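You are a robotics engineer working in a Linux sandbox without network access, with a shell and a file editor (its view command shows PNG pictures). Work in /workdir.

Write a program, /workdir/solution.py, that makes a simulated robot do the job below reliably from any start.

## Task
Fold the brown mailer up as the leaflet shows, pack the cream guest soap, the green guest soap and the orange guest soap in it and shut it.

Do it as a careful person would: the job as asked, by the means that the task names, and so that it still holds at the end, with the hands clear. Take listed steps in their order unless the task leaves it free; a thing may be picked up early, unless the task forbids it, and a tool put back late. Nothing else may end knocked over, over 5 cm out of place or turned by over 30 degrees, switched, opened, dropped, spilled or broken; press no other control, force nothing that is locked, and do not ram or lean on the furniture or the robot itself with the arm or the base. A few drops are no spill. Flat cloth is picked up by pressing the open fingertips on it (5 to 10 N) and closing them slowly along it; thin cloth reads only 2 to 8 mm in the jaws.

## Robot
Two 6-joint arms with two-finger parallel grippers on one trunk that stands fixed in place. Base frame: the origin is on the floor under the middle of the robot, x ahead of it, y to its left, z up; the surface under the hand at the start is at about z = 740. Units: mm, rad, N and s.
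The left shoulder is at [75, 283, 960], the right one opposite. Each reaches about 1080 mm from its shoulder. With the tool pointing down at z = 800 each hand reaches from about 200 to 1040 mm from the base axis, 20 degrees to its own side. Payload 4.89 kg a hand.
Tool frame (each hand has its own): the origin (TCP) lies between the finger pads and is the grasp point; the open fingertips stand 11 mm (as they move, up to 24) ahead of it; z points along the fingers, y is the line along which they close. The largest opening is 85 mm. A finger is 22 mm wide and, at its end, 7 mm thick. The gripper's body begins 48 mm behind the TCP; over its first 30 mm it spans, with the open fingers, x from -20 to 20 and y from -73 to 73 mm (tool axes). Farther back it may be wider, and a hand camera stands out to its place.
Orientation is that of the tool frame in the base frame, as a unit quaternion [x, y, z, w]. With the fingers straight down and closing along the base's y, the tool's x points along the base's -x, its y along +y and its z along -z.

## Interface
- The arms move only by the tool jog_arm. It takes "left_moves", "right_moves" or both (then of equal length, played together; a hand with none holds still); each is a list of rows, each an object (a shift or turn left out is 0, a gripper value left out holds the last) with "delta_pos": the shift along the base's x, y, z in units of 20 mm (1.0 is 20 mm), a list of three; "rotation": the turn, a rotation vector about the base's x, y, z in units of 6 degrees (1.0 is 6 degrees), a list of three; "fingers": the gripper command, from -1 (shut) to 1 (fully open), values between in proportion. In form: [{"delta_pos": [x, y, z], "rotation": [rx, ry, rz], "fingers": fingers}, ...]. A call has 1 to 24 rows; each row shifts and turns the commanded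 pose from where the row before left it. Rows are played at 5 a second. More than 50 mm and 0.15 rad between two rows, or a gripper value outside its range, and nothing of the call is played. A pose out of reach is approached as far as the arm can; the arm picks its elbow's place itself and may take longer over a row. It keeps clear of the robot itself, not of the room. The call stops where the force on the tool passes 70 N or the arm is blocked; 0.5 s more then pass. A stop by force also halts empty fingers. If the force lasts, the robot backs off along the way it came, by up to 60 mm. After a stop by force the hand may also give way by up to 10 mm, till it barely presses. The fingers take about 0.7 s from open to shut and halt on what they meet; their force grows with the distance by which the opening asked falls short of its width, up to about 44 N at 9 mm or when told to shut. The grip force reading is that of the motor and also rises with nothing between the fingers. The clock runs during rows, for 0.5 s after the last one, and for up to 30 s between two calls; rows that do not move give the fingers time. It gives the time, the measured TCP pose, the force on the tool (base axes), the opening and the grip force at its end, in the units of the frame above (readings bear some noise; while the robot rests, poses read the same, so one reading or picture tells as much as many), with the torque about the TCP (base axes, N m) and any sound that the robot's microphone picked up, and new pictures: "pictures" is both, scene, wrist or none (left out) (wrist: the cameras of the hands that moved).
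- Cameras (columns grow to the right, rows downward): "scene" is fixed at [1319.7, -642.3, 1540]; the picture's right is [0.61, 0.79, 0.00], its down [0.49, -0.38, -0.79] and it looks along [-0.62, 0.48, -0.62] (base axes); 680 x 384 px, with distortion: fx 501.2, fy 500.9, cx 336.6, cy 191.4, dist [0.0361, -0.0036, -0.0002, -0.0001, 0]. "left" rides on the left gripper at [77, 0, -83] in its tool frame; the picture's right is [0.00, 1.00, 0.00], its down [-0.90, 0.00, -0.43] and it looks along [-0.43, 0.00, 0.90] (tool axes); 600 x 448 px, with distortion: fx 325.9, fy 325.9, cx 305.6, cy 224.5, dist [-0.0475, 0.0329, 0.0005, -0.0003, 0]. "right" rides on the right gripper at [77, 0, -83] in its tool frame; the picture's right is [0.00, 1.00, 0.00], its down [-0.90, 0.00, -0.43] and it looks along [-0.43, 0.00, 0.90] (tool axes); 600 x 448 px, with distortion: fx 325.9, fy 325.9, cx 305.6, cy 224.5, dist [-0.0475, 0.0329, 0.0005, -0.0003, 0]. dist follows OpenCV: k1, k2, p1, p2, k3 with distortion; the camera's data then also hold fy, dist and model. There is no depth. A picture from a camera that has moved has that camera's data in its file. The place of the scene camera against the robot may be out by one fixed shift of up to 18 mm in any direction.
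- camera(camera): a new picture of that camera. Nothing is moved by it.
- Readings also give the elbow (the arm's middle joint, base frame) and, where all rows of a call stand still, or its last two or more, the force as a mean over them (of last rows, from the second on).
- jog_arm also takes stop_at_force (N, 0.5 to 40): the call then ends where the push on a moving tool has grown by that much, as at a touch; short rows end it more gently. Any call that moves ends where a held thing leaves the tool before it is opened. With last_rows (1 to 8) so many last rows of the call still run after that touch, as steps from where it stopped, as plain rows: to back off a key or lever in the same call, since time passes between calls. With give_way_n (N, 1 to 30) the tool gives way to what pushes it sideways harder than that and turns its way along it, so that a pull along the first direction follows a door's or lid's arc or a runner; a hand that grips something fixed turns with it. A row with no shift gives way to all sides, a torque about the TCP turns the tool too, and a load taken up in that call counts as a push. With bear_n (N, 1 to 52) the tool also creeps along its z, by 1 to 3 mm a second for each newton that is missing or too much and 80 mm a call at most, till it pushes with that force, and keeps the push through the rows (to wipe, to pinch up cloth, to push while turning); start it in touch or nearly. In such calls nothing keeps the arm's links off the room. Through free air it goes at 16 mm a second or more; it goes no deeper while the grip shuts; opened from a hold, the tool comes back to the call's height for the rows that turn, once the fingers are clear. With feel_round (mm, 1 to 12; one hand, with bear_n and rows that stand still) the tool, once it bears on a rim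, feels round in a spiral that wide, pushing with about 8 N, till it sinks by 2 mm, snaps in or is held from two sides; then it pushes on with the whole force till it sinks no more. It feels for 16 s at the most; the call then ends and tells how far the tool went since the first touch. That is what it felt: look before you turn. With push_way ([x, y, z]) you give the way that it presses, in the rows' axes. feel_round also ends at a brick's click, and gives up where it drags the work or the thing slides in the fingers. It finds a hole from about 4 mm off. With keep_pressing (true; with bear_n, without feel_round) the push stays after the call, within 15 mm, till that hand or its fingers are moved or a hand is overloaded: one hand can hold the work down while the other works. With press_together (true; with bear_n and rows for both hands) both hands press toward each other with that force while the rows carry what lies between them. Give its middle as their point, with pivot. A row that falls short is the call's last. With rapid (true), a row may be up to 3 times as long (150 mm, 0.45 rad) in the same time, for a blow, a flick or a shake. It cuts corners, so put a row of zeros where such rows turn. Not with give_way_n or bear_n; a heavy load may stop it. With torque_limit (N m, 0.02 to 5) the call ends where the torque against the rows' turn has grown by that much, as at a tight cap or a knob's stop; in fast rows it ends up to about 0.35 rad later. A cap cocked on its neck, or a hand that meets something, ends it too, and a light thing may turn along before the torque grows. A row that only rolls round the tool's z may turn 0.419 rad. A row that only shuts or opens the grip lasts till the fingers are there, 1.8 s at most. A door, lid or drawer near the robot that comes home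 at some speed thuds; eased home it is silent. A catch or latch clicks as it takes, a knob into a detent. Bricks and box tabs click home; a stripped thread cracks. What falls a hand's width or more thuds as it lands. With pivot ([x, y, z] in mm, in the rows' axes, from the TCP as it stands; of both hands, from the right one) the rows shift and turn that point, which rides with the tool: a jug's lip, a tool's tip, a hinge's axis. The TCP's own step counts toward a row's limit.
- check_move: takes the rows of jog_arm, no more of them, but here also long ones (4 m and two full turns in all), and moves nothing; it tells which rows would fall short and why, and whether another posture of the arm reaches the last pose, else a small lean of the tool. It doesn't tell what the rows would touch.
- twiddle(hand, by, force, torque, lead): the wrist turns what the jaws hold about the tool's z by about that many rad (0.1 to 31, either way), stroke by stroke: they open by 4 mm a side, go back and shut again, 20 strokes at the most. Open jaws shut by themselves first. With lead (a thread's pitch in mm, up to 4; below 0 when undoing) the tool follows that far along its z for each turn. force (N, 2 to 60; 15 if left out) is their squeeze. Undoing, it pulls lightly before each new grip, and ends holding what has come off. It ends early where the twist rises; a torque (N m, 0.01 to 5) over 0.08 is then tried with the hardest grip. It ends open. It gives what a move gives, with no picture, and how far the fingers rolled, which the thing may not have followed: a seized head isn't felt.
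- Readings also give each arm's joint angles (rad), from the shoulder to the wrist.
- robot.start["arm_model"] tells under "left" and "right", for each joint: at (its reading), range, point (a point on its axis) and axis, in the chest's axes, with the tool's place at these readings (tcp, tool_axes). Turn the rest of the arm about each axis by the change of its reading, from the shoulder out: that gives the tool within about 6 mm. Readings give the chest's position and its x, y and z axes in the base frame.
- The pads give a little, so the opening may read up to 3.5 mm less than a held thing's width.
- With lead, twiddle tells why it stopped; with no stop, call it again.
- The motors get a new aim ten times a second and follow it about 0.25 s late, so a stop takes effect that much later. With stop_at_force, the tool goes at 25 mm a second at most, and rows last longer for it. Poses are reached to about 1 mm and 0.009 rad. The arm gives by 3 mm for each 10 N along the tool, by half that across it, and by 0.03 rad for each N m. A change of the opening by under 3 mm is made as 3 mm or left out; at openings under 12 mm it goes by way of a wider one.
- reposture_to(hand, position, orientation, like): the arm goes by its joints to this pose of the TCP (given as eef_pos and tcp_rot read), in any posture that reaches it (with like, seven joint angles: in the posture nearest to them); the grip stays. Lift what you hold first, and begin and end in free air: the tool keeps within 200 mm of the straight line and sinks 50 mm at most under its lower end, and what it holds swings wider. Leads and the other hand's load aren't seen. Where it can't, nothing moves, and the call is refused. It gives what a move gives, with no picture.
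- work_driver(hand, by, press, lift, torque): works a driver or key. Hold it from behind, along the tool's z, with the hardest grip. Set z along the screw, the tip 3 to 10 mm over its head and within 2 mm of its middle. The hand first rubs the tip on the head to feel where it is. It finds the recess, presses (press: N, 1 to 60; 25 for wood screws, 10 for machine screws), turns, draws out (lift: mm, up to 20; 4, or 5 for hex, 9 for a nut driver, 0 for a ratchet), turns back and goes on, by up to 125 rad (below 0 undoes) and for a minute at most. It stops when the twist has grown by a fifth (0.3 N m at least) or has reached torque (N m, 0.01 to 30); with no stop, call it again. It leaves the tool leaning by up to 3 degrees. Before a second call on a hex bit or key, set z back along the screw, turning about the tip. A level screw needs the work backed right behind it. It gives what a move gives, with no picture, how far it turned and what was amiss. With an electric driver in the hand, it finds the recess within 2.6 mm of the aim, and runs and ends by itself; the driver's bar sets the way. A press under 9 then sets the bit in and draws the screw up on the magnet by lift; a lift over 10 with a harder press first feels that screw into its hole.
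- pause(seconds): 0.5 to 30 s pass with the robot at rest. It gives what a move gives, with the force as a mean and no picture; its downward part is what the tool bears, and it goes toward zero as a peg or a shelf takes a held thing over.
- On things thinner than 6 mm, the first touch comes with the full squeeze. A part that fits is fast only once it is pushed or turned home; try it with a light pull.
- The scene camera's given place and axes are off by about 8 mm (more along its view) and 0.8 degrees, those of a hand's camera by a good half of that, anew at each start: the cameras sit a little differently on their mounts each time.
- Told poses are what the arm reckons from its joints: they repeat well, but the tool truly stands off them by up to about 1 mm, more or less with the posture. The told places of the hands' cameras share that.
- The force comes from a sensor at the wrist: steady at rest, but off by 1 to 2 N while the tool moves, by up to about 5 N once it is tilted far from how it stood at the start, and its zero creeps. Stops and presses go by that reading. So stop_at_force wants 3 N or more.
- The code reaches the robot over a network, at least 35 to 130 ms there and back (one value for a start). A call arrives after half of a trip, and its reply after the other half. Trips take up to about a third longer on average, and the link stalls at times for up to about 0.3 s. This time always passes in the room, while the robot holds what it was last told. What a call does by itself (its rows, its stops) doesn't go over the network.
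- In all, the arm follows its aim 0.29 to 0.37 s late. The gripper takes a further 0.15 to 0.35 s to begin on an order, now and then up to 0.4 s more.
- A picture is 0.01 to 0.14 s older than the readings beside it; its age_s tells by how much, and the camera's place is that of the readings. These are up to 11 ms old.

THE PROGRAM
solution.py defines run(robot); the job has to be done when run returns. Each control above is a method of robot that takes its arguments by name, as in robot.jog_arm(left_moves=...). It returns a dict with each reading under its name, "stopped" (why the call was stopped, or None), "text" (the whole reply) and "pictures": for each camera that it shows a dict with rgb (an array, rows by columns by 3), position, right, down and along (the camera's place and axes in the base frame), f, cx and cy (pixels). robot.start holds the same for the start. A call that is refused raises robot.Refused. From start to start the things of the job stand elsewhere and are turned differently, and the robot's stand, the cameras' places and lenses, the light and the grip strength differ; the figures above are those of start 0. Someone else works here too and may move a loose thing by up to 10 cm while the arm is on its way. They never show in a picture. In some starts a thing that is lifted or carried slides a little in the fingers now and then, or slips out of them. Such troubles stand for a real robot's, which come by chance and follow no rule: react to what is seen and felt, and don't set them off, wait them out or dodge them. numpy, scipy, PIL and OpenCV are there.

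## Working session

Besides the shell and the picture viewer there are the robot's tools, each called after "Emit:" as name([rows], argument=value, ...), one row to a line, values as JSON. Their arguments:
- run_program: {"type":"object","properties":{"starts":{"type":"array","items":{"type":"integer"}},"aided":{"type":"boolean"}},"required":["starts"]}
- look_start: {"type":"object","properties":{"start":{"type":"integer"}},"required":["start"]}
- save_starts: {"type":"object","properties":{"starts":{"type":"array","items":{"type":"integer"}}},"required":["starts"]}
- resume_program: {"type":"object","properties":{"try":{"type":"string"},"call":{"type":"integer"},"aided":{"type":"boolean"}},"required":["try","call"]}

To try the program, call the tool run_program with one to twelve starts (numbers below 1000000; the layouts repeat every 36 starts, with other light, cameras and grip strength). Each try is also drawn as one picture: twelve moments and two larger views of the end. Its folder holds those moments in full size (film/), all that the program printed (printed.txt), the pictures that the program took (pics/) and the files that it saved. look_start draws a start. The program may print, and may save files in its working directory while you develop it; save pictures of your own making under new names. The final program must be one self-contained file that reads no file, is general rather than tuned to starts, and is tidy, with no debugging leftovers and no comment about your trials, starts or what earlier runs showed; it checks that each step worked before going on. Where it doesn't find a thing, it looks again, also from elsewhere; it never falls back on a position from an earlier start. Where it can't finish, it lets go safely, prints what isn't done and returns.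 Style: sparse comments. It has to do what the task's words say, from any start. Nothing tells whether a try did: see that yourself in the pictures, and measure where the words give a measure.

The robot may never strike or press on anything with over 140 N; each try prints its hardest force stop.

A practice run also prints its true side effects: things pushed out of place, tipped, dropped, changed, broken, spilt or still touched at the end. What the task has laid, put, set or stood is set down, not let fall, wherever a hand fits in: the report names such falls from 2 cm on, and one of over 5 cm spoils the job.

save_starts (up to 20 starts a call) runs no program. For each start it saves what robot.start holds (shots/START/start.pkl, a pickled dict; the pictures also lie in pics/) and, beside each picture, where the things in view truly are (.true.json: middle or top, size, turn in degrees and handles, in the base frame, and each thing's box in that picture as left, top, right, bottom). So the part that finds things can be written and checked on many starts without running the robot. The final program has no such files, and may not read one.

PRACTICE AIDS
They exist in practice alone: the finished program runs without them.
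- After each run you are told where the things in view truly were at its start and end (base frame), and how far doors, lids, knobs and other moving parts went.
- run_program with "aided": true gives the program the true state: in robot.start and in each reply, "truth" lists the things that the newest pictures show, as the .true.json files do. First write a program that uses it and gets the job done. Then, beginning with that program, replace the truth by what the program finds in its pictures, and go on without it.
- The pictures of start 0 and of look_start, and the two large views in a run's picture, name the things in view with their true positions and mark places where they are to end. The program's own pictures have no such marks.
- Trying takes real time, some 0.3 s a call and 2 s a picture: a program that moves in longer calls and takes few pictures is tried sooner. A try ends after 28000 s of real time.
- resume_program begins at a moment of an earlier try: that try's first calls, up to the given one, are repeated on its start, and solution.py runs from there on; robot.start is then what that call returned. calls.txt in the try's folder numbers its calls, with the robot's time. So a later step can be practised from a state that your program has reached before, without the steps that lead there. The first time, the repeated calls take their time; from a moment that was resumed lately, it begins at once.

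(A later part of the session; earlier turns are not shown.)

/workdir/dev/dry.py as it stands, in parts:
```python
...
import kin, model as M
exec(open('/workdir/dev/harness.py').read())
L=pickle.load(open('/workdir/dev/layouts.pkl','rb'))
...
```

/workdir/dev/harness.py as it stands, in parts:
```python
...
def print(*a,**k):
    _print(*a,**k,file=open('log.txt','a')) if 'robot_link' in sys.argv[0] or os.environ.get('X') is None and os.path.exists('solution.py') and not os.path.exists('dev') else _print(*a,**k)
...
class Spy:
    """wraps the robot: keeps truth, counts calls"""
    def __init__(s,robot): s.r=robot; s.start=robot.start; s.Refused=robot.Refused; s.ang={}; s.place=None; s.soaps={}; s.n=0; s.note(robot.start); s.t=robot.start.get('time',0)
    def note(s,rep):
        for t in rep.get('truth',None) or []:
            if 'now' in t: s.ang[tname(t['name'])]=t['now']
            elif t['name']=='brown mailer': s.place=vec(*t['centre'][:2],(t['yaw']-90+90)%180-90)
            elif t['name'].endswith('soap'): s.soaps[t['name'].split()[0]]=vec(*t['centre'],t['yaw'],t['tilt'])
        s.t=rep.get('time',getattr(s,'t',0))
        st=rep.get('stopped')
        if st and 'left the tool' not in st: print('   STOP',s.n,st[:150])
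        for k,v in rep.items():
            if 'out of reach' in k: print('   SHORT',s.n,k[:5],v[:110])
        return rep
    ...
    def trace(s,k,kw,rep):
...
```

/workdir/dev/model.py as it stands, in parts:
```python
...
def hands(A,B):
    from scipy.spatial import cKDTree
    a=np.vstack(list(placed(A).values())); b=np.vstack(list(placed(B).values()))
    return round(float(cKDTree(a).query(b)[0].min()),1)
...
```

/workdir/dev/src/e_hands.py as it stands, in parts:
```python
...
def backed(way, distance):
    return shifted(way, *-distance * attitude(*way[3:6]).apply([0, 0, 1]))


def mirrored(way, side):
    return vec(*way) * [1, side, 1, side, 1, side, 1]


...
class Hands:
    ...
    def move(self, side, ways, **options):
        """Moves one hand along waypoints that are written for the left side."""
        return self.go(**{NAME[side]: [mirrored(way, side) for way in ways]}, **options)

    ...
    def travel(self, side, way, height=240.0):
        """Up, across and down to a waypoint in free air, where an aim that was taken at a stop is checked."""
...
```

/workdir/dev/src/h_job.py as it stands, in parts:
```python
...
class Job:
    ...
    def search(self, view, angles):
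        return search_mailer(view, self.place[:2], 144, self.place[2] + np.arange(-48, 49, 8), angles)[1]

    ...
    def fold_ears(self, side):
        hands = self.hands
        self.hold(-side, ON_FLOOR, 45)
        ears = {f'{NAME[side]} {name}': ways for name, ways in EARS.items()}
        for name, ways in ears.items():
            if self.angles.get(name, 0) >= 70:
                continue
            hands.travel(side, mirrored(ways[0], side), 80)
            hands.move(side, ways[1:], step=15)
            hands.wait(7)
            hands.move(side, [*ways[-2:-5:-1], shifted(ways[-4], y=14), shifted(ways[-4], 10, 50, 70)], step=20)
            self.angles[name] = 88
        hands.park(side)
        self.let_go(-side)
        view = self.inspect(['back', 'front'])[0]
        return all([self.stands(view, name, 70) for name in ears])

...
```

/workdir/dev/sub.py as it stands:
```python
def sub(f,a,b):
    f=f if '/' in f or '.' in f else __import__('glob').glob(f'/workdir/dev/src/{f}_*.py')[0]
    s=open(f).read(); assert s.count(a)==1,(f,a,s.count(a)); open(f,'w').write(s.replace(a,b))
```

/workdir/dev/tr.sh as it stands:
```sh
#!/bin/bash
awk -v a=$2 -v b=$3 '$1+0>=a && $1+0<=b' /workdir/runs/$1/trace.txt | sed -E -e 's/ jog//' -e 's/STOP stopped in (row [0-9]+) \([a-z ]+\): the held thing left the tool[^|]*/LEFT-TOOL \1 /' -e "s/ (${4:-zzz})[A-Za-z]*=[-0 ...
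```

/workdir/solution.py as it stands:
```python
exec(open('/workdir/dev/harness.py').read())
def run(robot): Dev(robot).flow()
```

```bash
cd /workdir; dev/tr.sh 070_start143 112 150 | cut -c1-260; grep -n "STOP 130" -A2 runs/070_start143/log.txt | cut -c1-400; sed -n '129,131p' runs/070_start143/calls.txt | cut -c1-400
```

```text
112 t=267 l[-168 560 240 -59 0 0] w58.9 F(1 -0 0) R[-73 -1 306 -0 0 -0] w84.5 F(-0 0 -0)  | flap=25 back=87 LbackE=-13 RbackE=-13 front=87 LfrontE=-13 RfrontE=-13 d=[ 2.1 -0.1  0.7]
114 t=271 l[-162 561 240 -60 0 0] w58.9 F(0 -0 0) R[-165 -321 338 60 -0 0] w59.2 F(-1 -0 -0)  | flap=25 RbackE=-13 RfrontE=-13 d=[-0.7 -0.8 -0.1]
115 t=276 l[-162 562 240 -60 0 0] w58.9 F(0 -0 1) R[57 27 37 90 0 0] w43.2 F(-1 -1 0)  | front=87 LfrontE=-13 back=87 RfrontE=-13 LbackE=-13 flap=25 d=[-0.7 -0.8 -0.1]
116 t=278 l[-162 562 240 -60 0 0] w58.9 F(1 0 1) R[57 27 36 90 0 0] w2.9 F(-1 -1 0)  | front=90 LfrontE=-13 back=86 RfrontE=-13 LbackE=-13 flap=25 d=[ 0.3 -0.8 -0.1]
117 t=284 l[-162 562 240 -60 0 0] w58.9 F(1 0 0) R[-165 186 34 90 0 0] w2.9 F(-1 -1 -1)  | front=90 LfrontE=-13 back=79 RfrontE=-13 LbackE=-13 d=[-222.7  157.2   -0.1]
118 t=285 l[-163 562 240 -60 0 0] w58.9 F(1 -0 0) R[-165 265 34 90 0 -0] w2.9 F(-1 0 -0)  | front=90 LfrontE=-13 back=79 RfrontE=-13 LbackE=-13 d=[-222.7  236.2   -0.1]
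119 t=287 l[59 324 240 -60 0 0] w58.9 F(1 0 0) R[58 28 32 90 0 0] w44.2 F(0 0 -0)  | front=87 LfrontE=-13 back=79 RfrontE=-13 LbackE=-13 d=[-0.1 -1.   0. ]
120 t=288 l[59 324 240 -60 0 0] w58.9 F(1 0 -0) R[58 27 120 90 0 0] w44.2 F(0 0 0)  | front=87 LfrontE=-13 flap=25 back=79 RfrontE=-13 LbackE=-13 d=[-0.1 -1.   0. ]
121 t=293 l[59 324 240 -60 0 0] w58.9 F(0 -0 0) R[48 -0 244 -0 16 -0] w84.5 F(-0 -1 -0)  | flap=25 front=87 back=79 LfrontE=-13 RfrontE=-13 LbackE=-13 RbackE=-13 d=[-0.1 -1.   0. ]
123 t=295 l[59 324 240 -60 0 0] w58.9 F(1 -0 0) R[-73 -1 306 -0 0 0] w84.5 F(0 -0 -1)  | flap=25 back=79 LfrontE=-13 LbackE=-13 RbackE=-13 front=87 d=[-0.1 -1.   0. ]
125 t=299 l[61 323 240 -60 0 0] w58.9 F(1 -0 -0) R[57 -321 338 60 0 -0] w60.2 F(-0 0 -1)  | LfrontE=-13 LbackE=-13 flap=25 RfrontE=-13 d=[-0.4 -1.2 -0.4]
126 t=302 L[15 35 105 -90 7 6] w0.0 F(0 0 1) r[57 -321 330 60 0 -0] w60.2 F(-0 -0 0)  | front=87 flap=25 back=79 LfrontE=-13 LbackE=-13 RfrontE=-13 d=[-0.4 -1.2 -0.4]
127 t=304 L[5 35 14 -90 7 6] w0.0 F(1 1 1) r[57 -321 330 60 0 -0] w60.2 F(-0 -0 0)  | front=87 back=79 LfrontE=-13 LbackE=-13 RfrontE=-13 d=[-0.4 -1.2 -0.4]
128 t=305 L[5 35 3 -90 7 6] w0.0 F(-5 0 28) r[56 -321 330 60 0 -0] w60.2 F(0 0 -0)  | front=87 back=79 LfrontE=-13 LbackE=-13 RfrontE=-13 d=[-0.4 -1.2 -0.4]
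129 t=306 L[5 35 3 -90 7 5] w0.0 F(-4 -1 48) r[56 -321 330 60 0 -0] w60.2 F(-0 1 -0)  | front=87 back=79 LfrontE=-13 LbackE=-13 RfrontE=-13 d=[-0.4 -1.2 -0.4]
130 t=311 l[6 35 4 -90 7 5] w0.0 F(-1 2 6) R[-86 -139 134 110 -0 -32] w9.6 F(1 -3 1)  STOP stopped in row 20 (right hand): the force on the tool passed its limit at 70 N (the readin | Rwing=2 front=87 back=82 LfrontE=-13 LbackE=-1
131 t=312 L[6 35 3 -90 7 5] w0.0 F(-6 2 52) r[-86 -135 131 110 -0 -32] w0.0 F(1 -1 0)  | front=87 back=82 LfrontE=-13 LbackE=-13 RbackE=-13 d=[-1.4  0.8 -1.4]
132 t=315 l[6 35 3 -90 7 5] w0.0 F(-6 2 52) R[-87 -183 207 110 -0 -32] w0.0 F(1 0 0)  | front=87 back=82 LfrontE=-13 LbackE=-13 d=[-0.4 -0.2 -1.4]
133 t=318 L[23 51 134 -90 7 6] w0.0 F(1 0 -0) r[-86 -182 207 110 -0 -32] w0.0 F(0 0 1)  | flap=25 front=87 LfrontE=-13 back=82 LbackE=-13 d=[-0.4  0.8 -1.4]
134 t=321 L[61 324 233 -61 -0 0] w60.2 F(1 -1 0) r[-86 -182 207 110 -0 -32] w0.0 F(1 -0 1)  | flap=25 RbackE=-13 RfrontE=-13 back=82 d=[-0.4  0.8 -1.4]
135 pau t=323 l[61 323 238 -61 -0 0] w60.2 F(0 -0 0) r[-86 -182 207 110 -0 -32] w0.0 F(0 -0 1)  | flap=25 RbackE=-13 RfrontE=-13 back=82 d=[-0.4  0.8 -1.4]
136 t=324 L[61 323 239 -61 -0 0] w60.5 F(1 -0 0) r[-86 -182 207 110 -0 -32] w0.0 F(0 -0 1)  | flap=25 RbackE=-13 RfrontE=-13 back=82 d=[-0.4  0.8 -1.4]
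137 t=330 l[61 323 239 -61 -0 0] w60.5 F(1 -0 0) R[46 1 244 0 16 -0] w84.8 F(-1 -0 1)  | flap=25 front=87 back=82 LfrontE=-13 RfrontE=-13 LbackE=-13 RbackE=-13 d=[-0.4  0.8 -1.4]
138 pau t=332 l[61 323 239 -61 -0 0] w60.5 F(1 -0 0) r[50 1 256 0 16 -0] w84.8 F(-1 -0 0)  | flap=25 front=87 back=82 LfrontE=-13 RfrontE=-13 LbackE=-13 RbackE=-13 d=[-0.4  0.8 -1.4]
140 t=334 l[62 324 240 -61 -0 0] w60.5 F(1 -0 0) R[-73 1 307 0 -0 0] w84.8 F(-0 1 -1)  | flap=25 back=82 LfrontE=-13 RbackE=-13 LbackE=-13 front=87 d=[-0.4  0.8 -1.4]
142 t=338 l[56 324 240 -59 -0 0] w60.5 F(1 -0 0) R[62 -318 339 61 -0 -0] w59.2 F(-1 0 -1)  | LfrontE=-13 LbackE=-13 flap=25 RfrontE=-13 d=[ 0.1 -0.2 -0.4]
143 t=341 L[16 35 105 -90 7 6] w0.0 F(1 0 1) r[62 -318 331 61 -0 -0] w59.2 F(-1 0 -1)  | front=87 flap=25 back=82 LfrontE=-13 LbackE=-13 RfrontE=-13 d=[ 0.1 -0.2 -0.4]
144 t=342 L[5 35 14 -90 7 6] w0.0 F(1 0 0) r[62 -318 331 61 -0 -0] w59.2 F(-0 -0 -0)  | front=87 back=82 LfrontE=-13 LbackE=-13 RfrontE=-13 d=[ 0.1 -0.2 -0.4]
145 t=344 L[6 35 3 -90 7 6] w0.0 F(-4 -0 26) r[61 -318 332 61 -0 -0] w59.2 F(-0 0 -0)  | front=87 back=82 LfrontE=-13 LbackE=-13 RfrontE=-13 d=[ 0.1 -0.2 -0.4]
146 t=345 L[6 35 3 -90 7 5] w0.0 F(-5 1 50) r[61 -319 332 61 -0 -0] w59.2 F(-0 1 -1)  | front=87 back=82 LfrontE=-13 LbackE=-13 RfrontE=-13 d=[ 0.1 -0.2 -0.4]
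147 t=350 l[6 35 3 -90 7 5] w0.0 F(-5 0 51) R[-89 -138 22 110 0 -32] w0.0 F(1 0 2)  | RbackE=-12 front=87 back=82 LfrontE=-13 LbackE=-13 d=[ 0.1 -0.2 -0.4]
148 t=354 l[6 35 3 -90 7 5] w0.0 F(-5 1 50) R[-28 -61 11 150 20 -5] w0.0 F(1 -1 1)  | RbackE=155 front=87 back=85 LfrontE=-13 RfrontE=-13 LbackE=-13 d=[ 0.1 -0.2 -0.4]
149 pau t=362 l[6 35 3 -90 7 5] w0.0 F(-4 1 50) r[-28 -61 11 150 20 -5] w0.0 F(0 -0 1)  | RbackE=155 front=87 back=85 LfrontE=-13 RfrontE=-13 LbackE=-13 d=[ 0.1 -0.2 -0.4]
150 t=364 l[6 35 3 -90 7 5] w0.0 F(-4 1 50) R[-10 -151 85 145 15 -20] w0.0 F(0 1 0)  | front=87 back=84 LfrontE=-13 RbackE=92 LbackE=-13 RfrontE=-13 d=[ 0.1 -0.2 -0.4]
17:   STOP 130 stopped in row 20 (right hand): the force on the tool passed its limit at 70 N (the readings are from after the stop); the commanded pose is now the m
18-  BLOCKED fold_ears #131 stopped in row 20 (right hand): the force on the tool passed its limit at 70 N (the readings are fro
19-  #141 True moved [-0.4  0.8 -1.4] err [-0.1  0.2  0.4] | back=82 
129 306.2 s jog_arm
130 310.6 s jog_arm
131 312.1 s jog_arm
```

```bash
cd /workdir; dev/tr.sh 070_start108 234 245 | cut -c1-260; grep -v "^  #\|cream\|green\|orange" runs/070_start143/log.txt | cut -c1-200
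```

```text
234 t=586 L[1 217 -0 -90 -0 -0] w0.0 F(0 10 6) r[6 -35 3 90 7 -5] w0.0 F(-2 -5 31)  | Linner=3 Rinner=98 front=89 Router=90 RfrontE=90 Rtop=82 RbackE=90 back=89 d=[-0.1 -2.6 -0.1]
235 t=589 L[0 158 40 -90 -0 0] w0.0 F(1 3 0) r[6 -34 3 90 7 -5] w0.0 F(-2 -8 34)  | Linner=88 Ltop=12 front=89 Rinner=98 Router=90 RfrontE=90 Rtop=82 Louter=7 back=89 RbackE=90 LfrontE=90 d=[-0.1 -1.9 -0.1]
236 pau t=593 l[0 158 40 -90 -0 0] w0.0 F(0 2 0) r[6 -34 3 90 7 -5] w0.0 F(-3 -7 34)  | Linner=89 Ltop=12 front=89 Rinner=98 Router=90 RfrontE=90 Rtop=82 Louter=7 back=89 RbackE=90 LfrontE=90 d=[-0.1 -1.9 -0.1]
237 t=595 L[0 226 79 -90 -0 0] w0.0 F(-0 -0 -0) r[6 -33 3 90 7 -5] w0.0 F(-2 -7 33)  | front=89 Rinner=98 Router=90 RfrontE=90 Rtop=82 back=89 RbackE=90 Linner=49 LfrontE=90 d=[-0.1 -1.9 -0.1]
238 t=599 L[1 173 15 -180 0 0] w64.8 F(0 -0 0) r[6 -33 3 90 7 -5] w0.0 F(-2 -6 34)  | Linner=49 front=89 Rinner=98 Router=90 RfrontE=90 Rtop=82 back=89 RbackE=90 LfrontE=90 d=[-0.1 -1.9 -0.1]
239 t=600 L[1 157 34 -180 -0 0] w2.9 F(0 1 1) r[6 -33 4 90 7 -5] w0.0 F(-2 -0 3)  STOP stopped in row 6 (right hand): the force on the tool passed its limit at 70 N (the reading | Linner=81 Ltop=6 Rinner=98 front=89 Router=90 Rfro
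240 t=602 l[1 157 28 -180 -0 0] w2.9 F(2 0 -0) R[6 -33 3 90 7 -6] w0.0 F(-3 -3 36)  | Linner=82 Ltop=6 Rinner=98 front=89 Louter=2 Router=90 RfrontE=90 Rtop=82 RbackE=90 back=89 LfrontE=90 d=[-0.1 -0.9 -0.1]
241 t=603 L[1 157 28 -180 -0 0] w2.9 F(4 -1 1) r[6 -33 3 90 7 -6] w0.0 F(-4 -3 36)  | Linner=82 Ltop=6 Rinner=98 front=89 Router=90 RfrontE=90 Rtop=82 RbackE=90 back=89 LfrontE=90 d=[-0.1 -0.9 -0.1]
242 t=606 L[0 97 85 -180 -0 -0] w3.2 F(4 3 -6) r[6 -33 3 90 7 -6] w0.0 F(-4 -3 36)  | Linner=2 Ltop=-2 Rinner=98 front=89 Router=90 RfrontE=90 Rtop=82 RbackE=90 back=89 Louter=90 d=[-0.1 -0.9  0.9]
243 pau t=612 l[0 97 85 -180 -0 -0] w3.2 F(4 3 -5) r[6 -33 3 90 7 -6] w0.0 F(-4 -3 36)  | Linner=2 Ltop=-2 Rinner=98 front=89 Router=90 RfrontE=90 Rtop=82 RbackE=90 back=89 Louter=90 d=[-0.1 -0.9  0.9]
244 t=614 L[-0 105 78 -180 0 0] w49.6 F(-0 -1 0) r[6 -33 3 90 7 -6] w0.0 F(-4 -2 36)  | Linner=24 Rinner=98 front=89 Router=90 RfrontE=90 Rtop=82 RbackE=90 back=89 Louter=62 d=[-0.1 -0.9  0.9]
245 t=615 L[-0 120 124 -180 0 0] w49.6 F(-0 -0 -0) r[6 -33 3 90 7 -6] w0.0 F(-3 -2 35)  | Rinner=98 front=89 Router=90 RfrontE=90 Rtop=82 RbackE=90 back=89 Linner=25 d=[-0.1 -0.9  0.9]
TAG 1798416472_10333_13
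survey[] -> True #12 t=20
bring_blank[] -> True #46 t=95
raise_back_wall[] -> True #65 t=149
raise_front_wall[] -> True #92 t=216
square_back_wall[] -> True #114 t=271
make_room[] -> True #125 t=299
   STOP 130 stopped in row 20 (right hand): the force on the tool passed its limit at 70 N (the readings are from after the stop); the commanded pose is now the m
  BLOCKED fold_ears #131 stopped in row 20 (right hand): the force on the tool passed its limit at 70 N (the readings are fro
fold_ears[-1] -> True #162 t=400
fold_side[-1] -> True #210 t=515
make_room[] -> True #220 t=541
fold_ears[1] -> True #240 t=602
fold_side[1] -> True #287 t=715
make_room[] -> True #297 t=739
   SHORT 338 left  row 17 (row 17: joint 3 at its end (1 is at the shoulder); short by 8.0 mm and 0.122 rad)
   SHORT 362 left  row 17 (row 17: joint 3 at its end (1 is at the shoulder); short by 6.0 mm and 0.07 rad)
fold_wing[1] -> True #398 t=965
fold_wing[-1] -> True #418 t=1020
shut_lid[] -> True #453 t=1097
DONE
```

```bash
cd /workdir; ls runs/070_start143; ls shots | tr '\n' ' '; cat runs/070_start143/printed.txt | head; ls runs/070_start143/pics | head -8; ls runs/070_start143/film
```

```text
calls.txt
film
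film.png
log.txt
pics
printed.txt
solution.py
trace.txt
0 1 10 11 12 13 14 15 16 17 18 19 2 20 21 22 23 24 25 26 27 28 29 3 30 31 32 33 34 35 4 5 6 7 8 9 DONE
000_left.json
000_left.png
000_right.json
000_right.png
000_scene.json
000_scene.png
005_right.json
005_right.png
00_0s.png
01_38s.png
02_81s.png
03_127s.png
04_183s.png
05_259s.png
06_369s.png
07_509s.png
08_700s.png
09_822s.png
10_970s.png
11_1097s.png
```

```bash
cd /workdir; python3 - <<'P'
import json,glob
for n in (30,29,13,0,1,5,22,35,14,20):
    o=None
    for f in glob.glob(f'shots/{n}/pics/*.true.json')+glob.glob(f'shots/{n}/*.true.json'):
        d=json.load(open(f))
        L=d if isinstance(d,list) else d.get('things',d)
        for t in L:
            if 'leaflet' in t['name']: o=(t['centre'],t['yaw'],t.get('size'))
    print(n,o)
P
```

```text
30 ([612.0, -649.0, 873.0], 87.0, [420.0, 193.0, 265.0])
29 ([540.0, -490.0, 873.0], 90.0, [420.0, 193.0, 265.0])
13 None
0 None
1 None
5 None
22 None
35 None
14 None
20 None
```

```bash
cd /workdir; python3 - <<'P'
import sys; sys.path.insert(0,'dev')
from sub import sub
sub('/workdir/dev/harness.py', """            elif t['name'].endswith('soap'):""", """            elif t['name'] in ('mailer leaflet','guest soap tray'):
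                p=vec(*t['centre'],t['yaw'],t.get('tilt',0)); o=s.others.get(t['name'])
                if o is None or np.abs(p-o[0]).max()>1.5:
                    if o is not None: print('   MOVED',t['name'],p-o[0],'between',o[1],s.n)
                    s.others[t['name']]=[p,s.n]
                else: o[1]=s.n
            elif t['name'].endswith('soap'):""")
sub('/workdir/dev/harness.py', "s.soaps={}; s.n=0;", "s.soaps={}; s.others={}; s.n=0;")
sub('h', """            hands.travel(side, mirrored(ways[0], side), 80)
            hands.move(side, ways[1:], step=15)""", """            hands.travel(side, mirrored(backed(ways[0], 55), side), 80)
            hands.move(side, ways[:1])
            hands.move(side, ways[1:], step=15)""")
P
cat dev/lg.sh; cat dev/dry.py | head -70
```

```text
#!/bin/bash
# compact log: steps, failures, large errors
for r in "$@"; do echo "== $r"; python3 - $r <<'P'
import sys,re
o=''
for l in open(f'/workdir/runs/{sys.argv[1]}/log.txt'):
    l=l.rstrip()
    m=re.match(r'(\w+)\[(.*)\] -> (\w+) #(\d+)',l)
    if m: o+=f" {m[1][:12]}{m[2].replace(chr(39),'')}{'' if m[3]=='True' else '!FAIL'}#{m[4]}"; continue
    m=re.match(r'\s+#(\d+) (\w+) moved \[(.*?)\] err \[(.*?)\](.*)',l)
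    if m:
        mv,er=[list(map(float,x.split())) for x in (m[3],m[4])]; an=[x for x in re.findall(r'\w+=-?\d+\([-+]\d+\)',m[5]) if abs(int(re.search(r'\((.*)\)',x)[1]))>7]
        if m[2]!='True' or max(map(abs,er[:2]))>3 or abs(er[2])>1.5 or an or max(map(abs,mv[:2]))>19 or abs(mv[2])>4: o+=f'\n   #{m[1]} {m[2]} moved {mv} err {er} {" ".join(an)}\n'
        continue
    m=re.match(r'\s+(cream|green|orange) (\d+) (\S+) \[.*\] err \[(.*)\] z=(\d+)',l)
    if m:
        e=list(map(float,m[4].split())); d=max(map(abs,e[:2])); o+=f" ({m[1][0]}{m[2]}:{m[3]}{'x' if d>20 else '' if d<4 else f' e{d:.0f}'})"; continue
    if l.startswith('TAG'): o+=l[4:]; continue
    o+='\n'+l[:150]+'\n'
print(re.sub(r'\n+','\n',o))
P
done
import sys; sys.path.insert(0,'/workdir/dev')
import kin, model as M
exec(open('/workdir/dev/harness.py').read())
L=pickle.load(open('/workdir/dev/layouts.pkl','rb'))
SO={}
def find_soap(v,c,*a): return 1,SO[c]
class Fake:
    start=dict(left_eef_pos=[632,349,1025],left_tcp_rot=[0,1,0,0],right_eef_pos=[626,-137,1073],right_tcp_rot=[0,1,0,0],left_grip_width=85,right_grip_width=85)
def arm(side,w):
    P,R=tool_pose(w); R=R.as_matrix(); A=kin.ik(NAME[side],P,R); z=R[:,2]
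    c=kin.caps(A)+[(P-95*z,P-55*z,40),(P-83*z+77*R[:,0],P-100*z+60*R[:,0],28)]
    A['pts']=np.vstack([kin.segpts(a,b) for a,b,r in c]); A['r']=np.repeat([r for a,b,r in c],12); return A
class DryHands(Hands):
    def width(s,side): return 9.2
    def wait(s,t): pass
    def view(s,side): return None
    def hold(s,side,way,force,push=(0,0)): s.go(**{NAME[side]:[shifted(way,z=14),way]})
    def play(s,todo,carrying,options):
        for i in range(max(map(len,todo.values()))):
            for side,ws in todo.items(): s.aim[side]=ws[i]
            s.job.check(list(todo)); s.job.rows+=1
        s.clicks+=1; return True
class Dry(Job):
    rows=0
    def __init__(s,k):
        super().__init__(Fake); s.hands=DryHands(Fake); s.hands.job=s; s.l=l=L[k]; s.worst={}; s.pl=[]; s.k=k; s.step=''
        s.hands.place=vec(*l['m'],0); s.hands.aim={LEFT:vec(632,349,1140,0,0,0,85),RIGHT:vec(626,-137,1140,0,0,0,85)}
        C=l['C']; tray=np.vstack([np.linspace(C[a],C[b],40) for a,b in((0,1),(1,3),(3,2),(2,0))])
        leaf=np.vstack([np.linspace(l['leaf']+[-d,0],l['leaf']+[-d,-250],80) for d in range(0,190,20)])
        s.room=Room(l['m'][0]-430,np.vstack([tray,leaf]),s.place)
    def refit(s,*a,**k): return True
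    def spot_soap(s,colour,near): s.view_from(LEFT,in_box(within_reach(vec(max(near[0]-20,330),min(near[1],480),TABLE+300,0,0,0,85)),s.place)); return SO[colour]
    def holding_soap(s): return True
    def stands(s,v,name,least): s.angles[name]=88; return True
    def pinch(s,side,ways): s.hands.go(**{NAME[side]:ways}); return True
    def note(s,what,v,info=''):
        k=(s.step,what)
        if v<s.worst.get(k,(1e9,))[0]: s.worst[k]=(v,info)
    def check(s,sides):
        h=s.hands; A={side:arm(side,h.aim[side]) for side in NAME}
        d=np.linalg.norm(A[1]['pts'][:,None]-A[-1]['pts'][None],axis=2)-A[1]['r'][:,None]-A[-1]['r'][None]
        i,j=np.unravel_index(d.argmin(),d.shape)
        s.note('arms',d.min(),f'{i//12},{j//12} L{h.here(1).round()} R{h.here(-1).round()}')
        for side in sides:
            w=h.aim[side]; hd,st,_=arm_joints(side,w); n=NAME[side][0]; info=n+str(h.here(side).round())
            s.note('reach',817-st,info); s.note('near',st-118,info); s.note('wrist',175-abs(w[3]-hd),info)
            if side==RIGHT:
                p=A[side]['pts']; lf=s.l['leaf']; tent=np.vstack([np.linspace((f,0),(-124,265),40) for f in(0,-190)])+[lf[0],TABLE]
                s.note('leaflet',(np.hypot(cKDTree(tent).query(p[:,[0,2]])[0],np.maximum(p[:,1]-lf[1],0))-A[side]['r']).min(),info)
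            if s.tall and s.angles.get('back',0)>40 and h.here(side)[2]<260:
                P=np.vstack(list(M.placed(h.here(side)).values()))[::3]; F=panel_frames(s.angles)
                for nm in ('lid','flap','left wing','right wing'):
                    g=np.array(PANELS[nm][3],float); c=g.mean(0); q=np.vstack([c+(rim(g,8)[0]-c)*f for f in(1,.75,.5,.25)])
                    s.note('touch '+nm,cKDTree(on_panel(F[nm],q,1.5)).query(P,distance_upper_bound=50)[0].min(),info)
    def do(s,name,*a):
        s.step=name+(str(a[0]) if len(a)==1 else ''); return getattr(s,name)(*a)
LIM={'arms':22,'reach':8,'near':15,'wrist':2.5,'leaflet':22}
def dry(k,flow,tall=False):
    j=Dry(k); j.tall=tall; flow(j); return j
def report(ks,flow,tall=False):
    W={}
    for k in ks:
        j=dry(k,flow,tall)
        for key,(v,info) in j.worst.items(): W.setdefault(key,[]).append((v,k,info))
    for key,v in W.items():
        v.sort(); bad=[x[1] for x in v if x[0]<LIM.get(key[1],8)]
        if bad: print(*key,round(v[0][0]),v[0][2],'starts',bad if len(bad)<len(ks) else 'all')
    print('rows',j.rows)
def flow(j):
    j.step='calib'; j.look(RIGHT,ways=ROUND)
```

```bash
cd /workdir; for d in runs/06[89]* runs/070*; do python3 - $d <<'P'
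import sys,re
L=open(sys.argv[1]+'/trace.txt').read().split('\n'); o=[]
for i,l in enumerate(L):
    if l.startswith('fold_ears'):
        for m in L[i+1:i+6]:
            k=re.search(r' back=(\d+)',m)
            if k: o.append(k[1]); break
print(sys.argv[1][14:],','.join(o),end=' | ')
P
done
```

```text
82 81,88 | 83 85,88 | 84 85,88 | 88 84,88 | 89 85,88 | 90 84,88 | 91 83,88 | 93 84,88 | 96 85,88 | 97 84,88 | 98 82,88 | 99 85,88 | 100 83,88 | 101 83,88 | 102  | 103 81,88 | 104 85,88 | 106 84,88 | 73 84,88 | 77 84,88 | 78 83,88 | 85 82,88 | 86 84,88 | 94 82,88 | 108 82,88 | 109 79,88 | 113 82,88 | 121 84,88 | 122 85,88 | 128 83,88 | 130 83,88 | 137 81,88 | 138 84,88 | 143 79,82,88 | 
```

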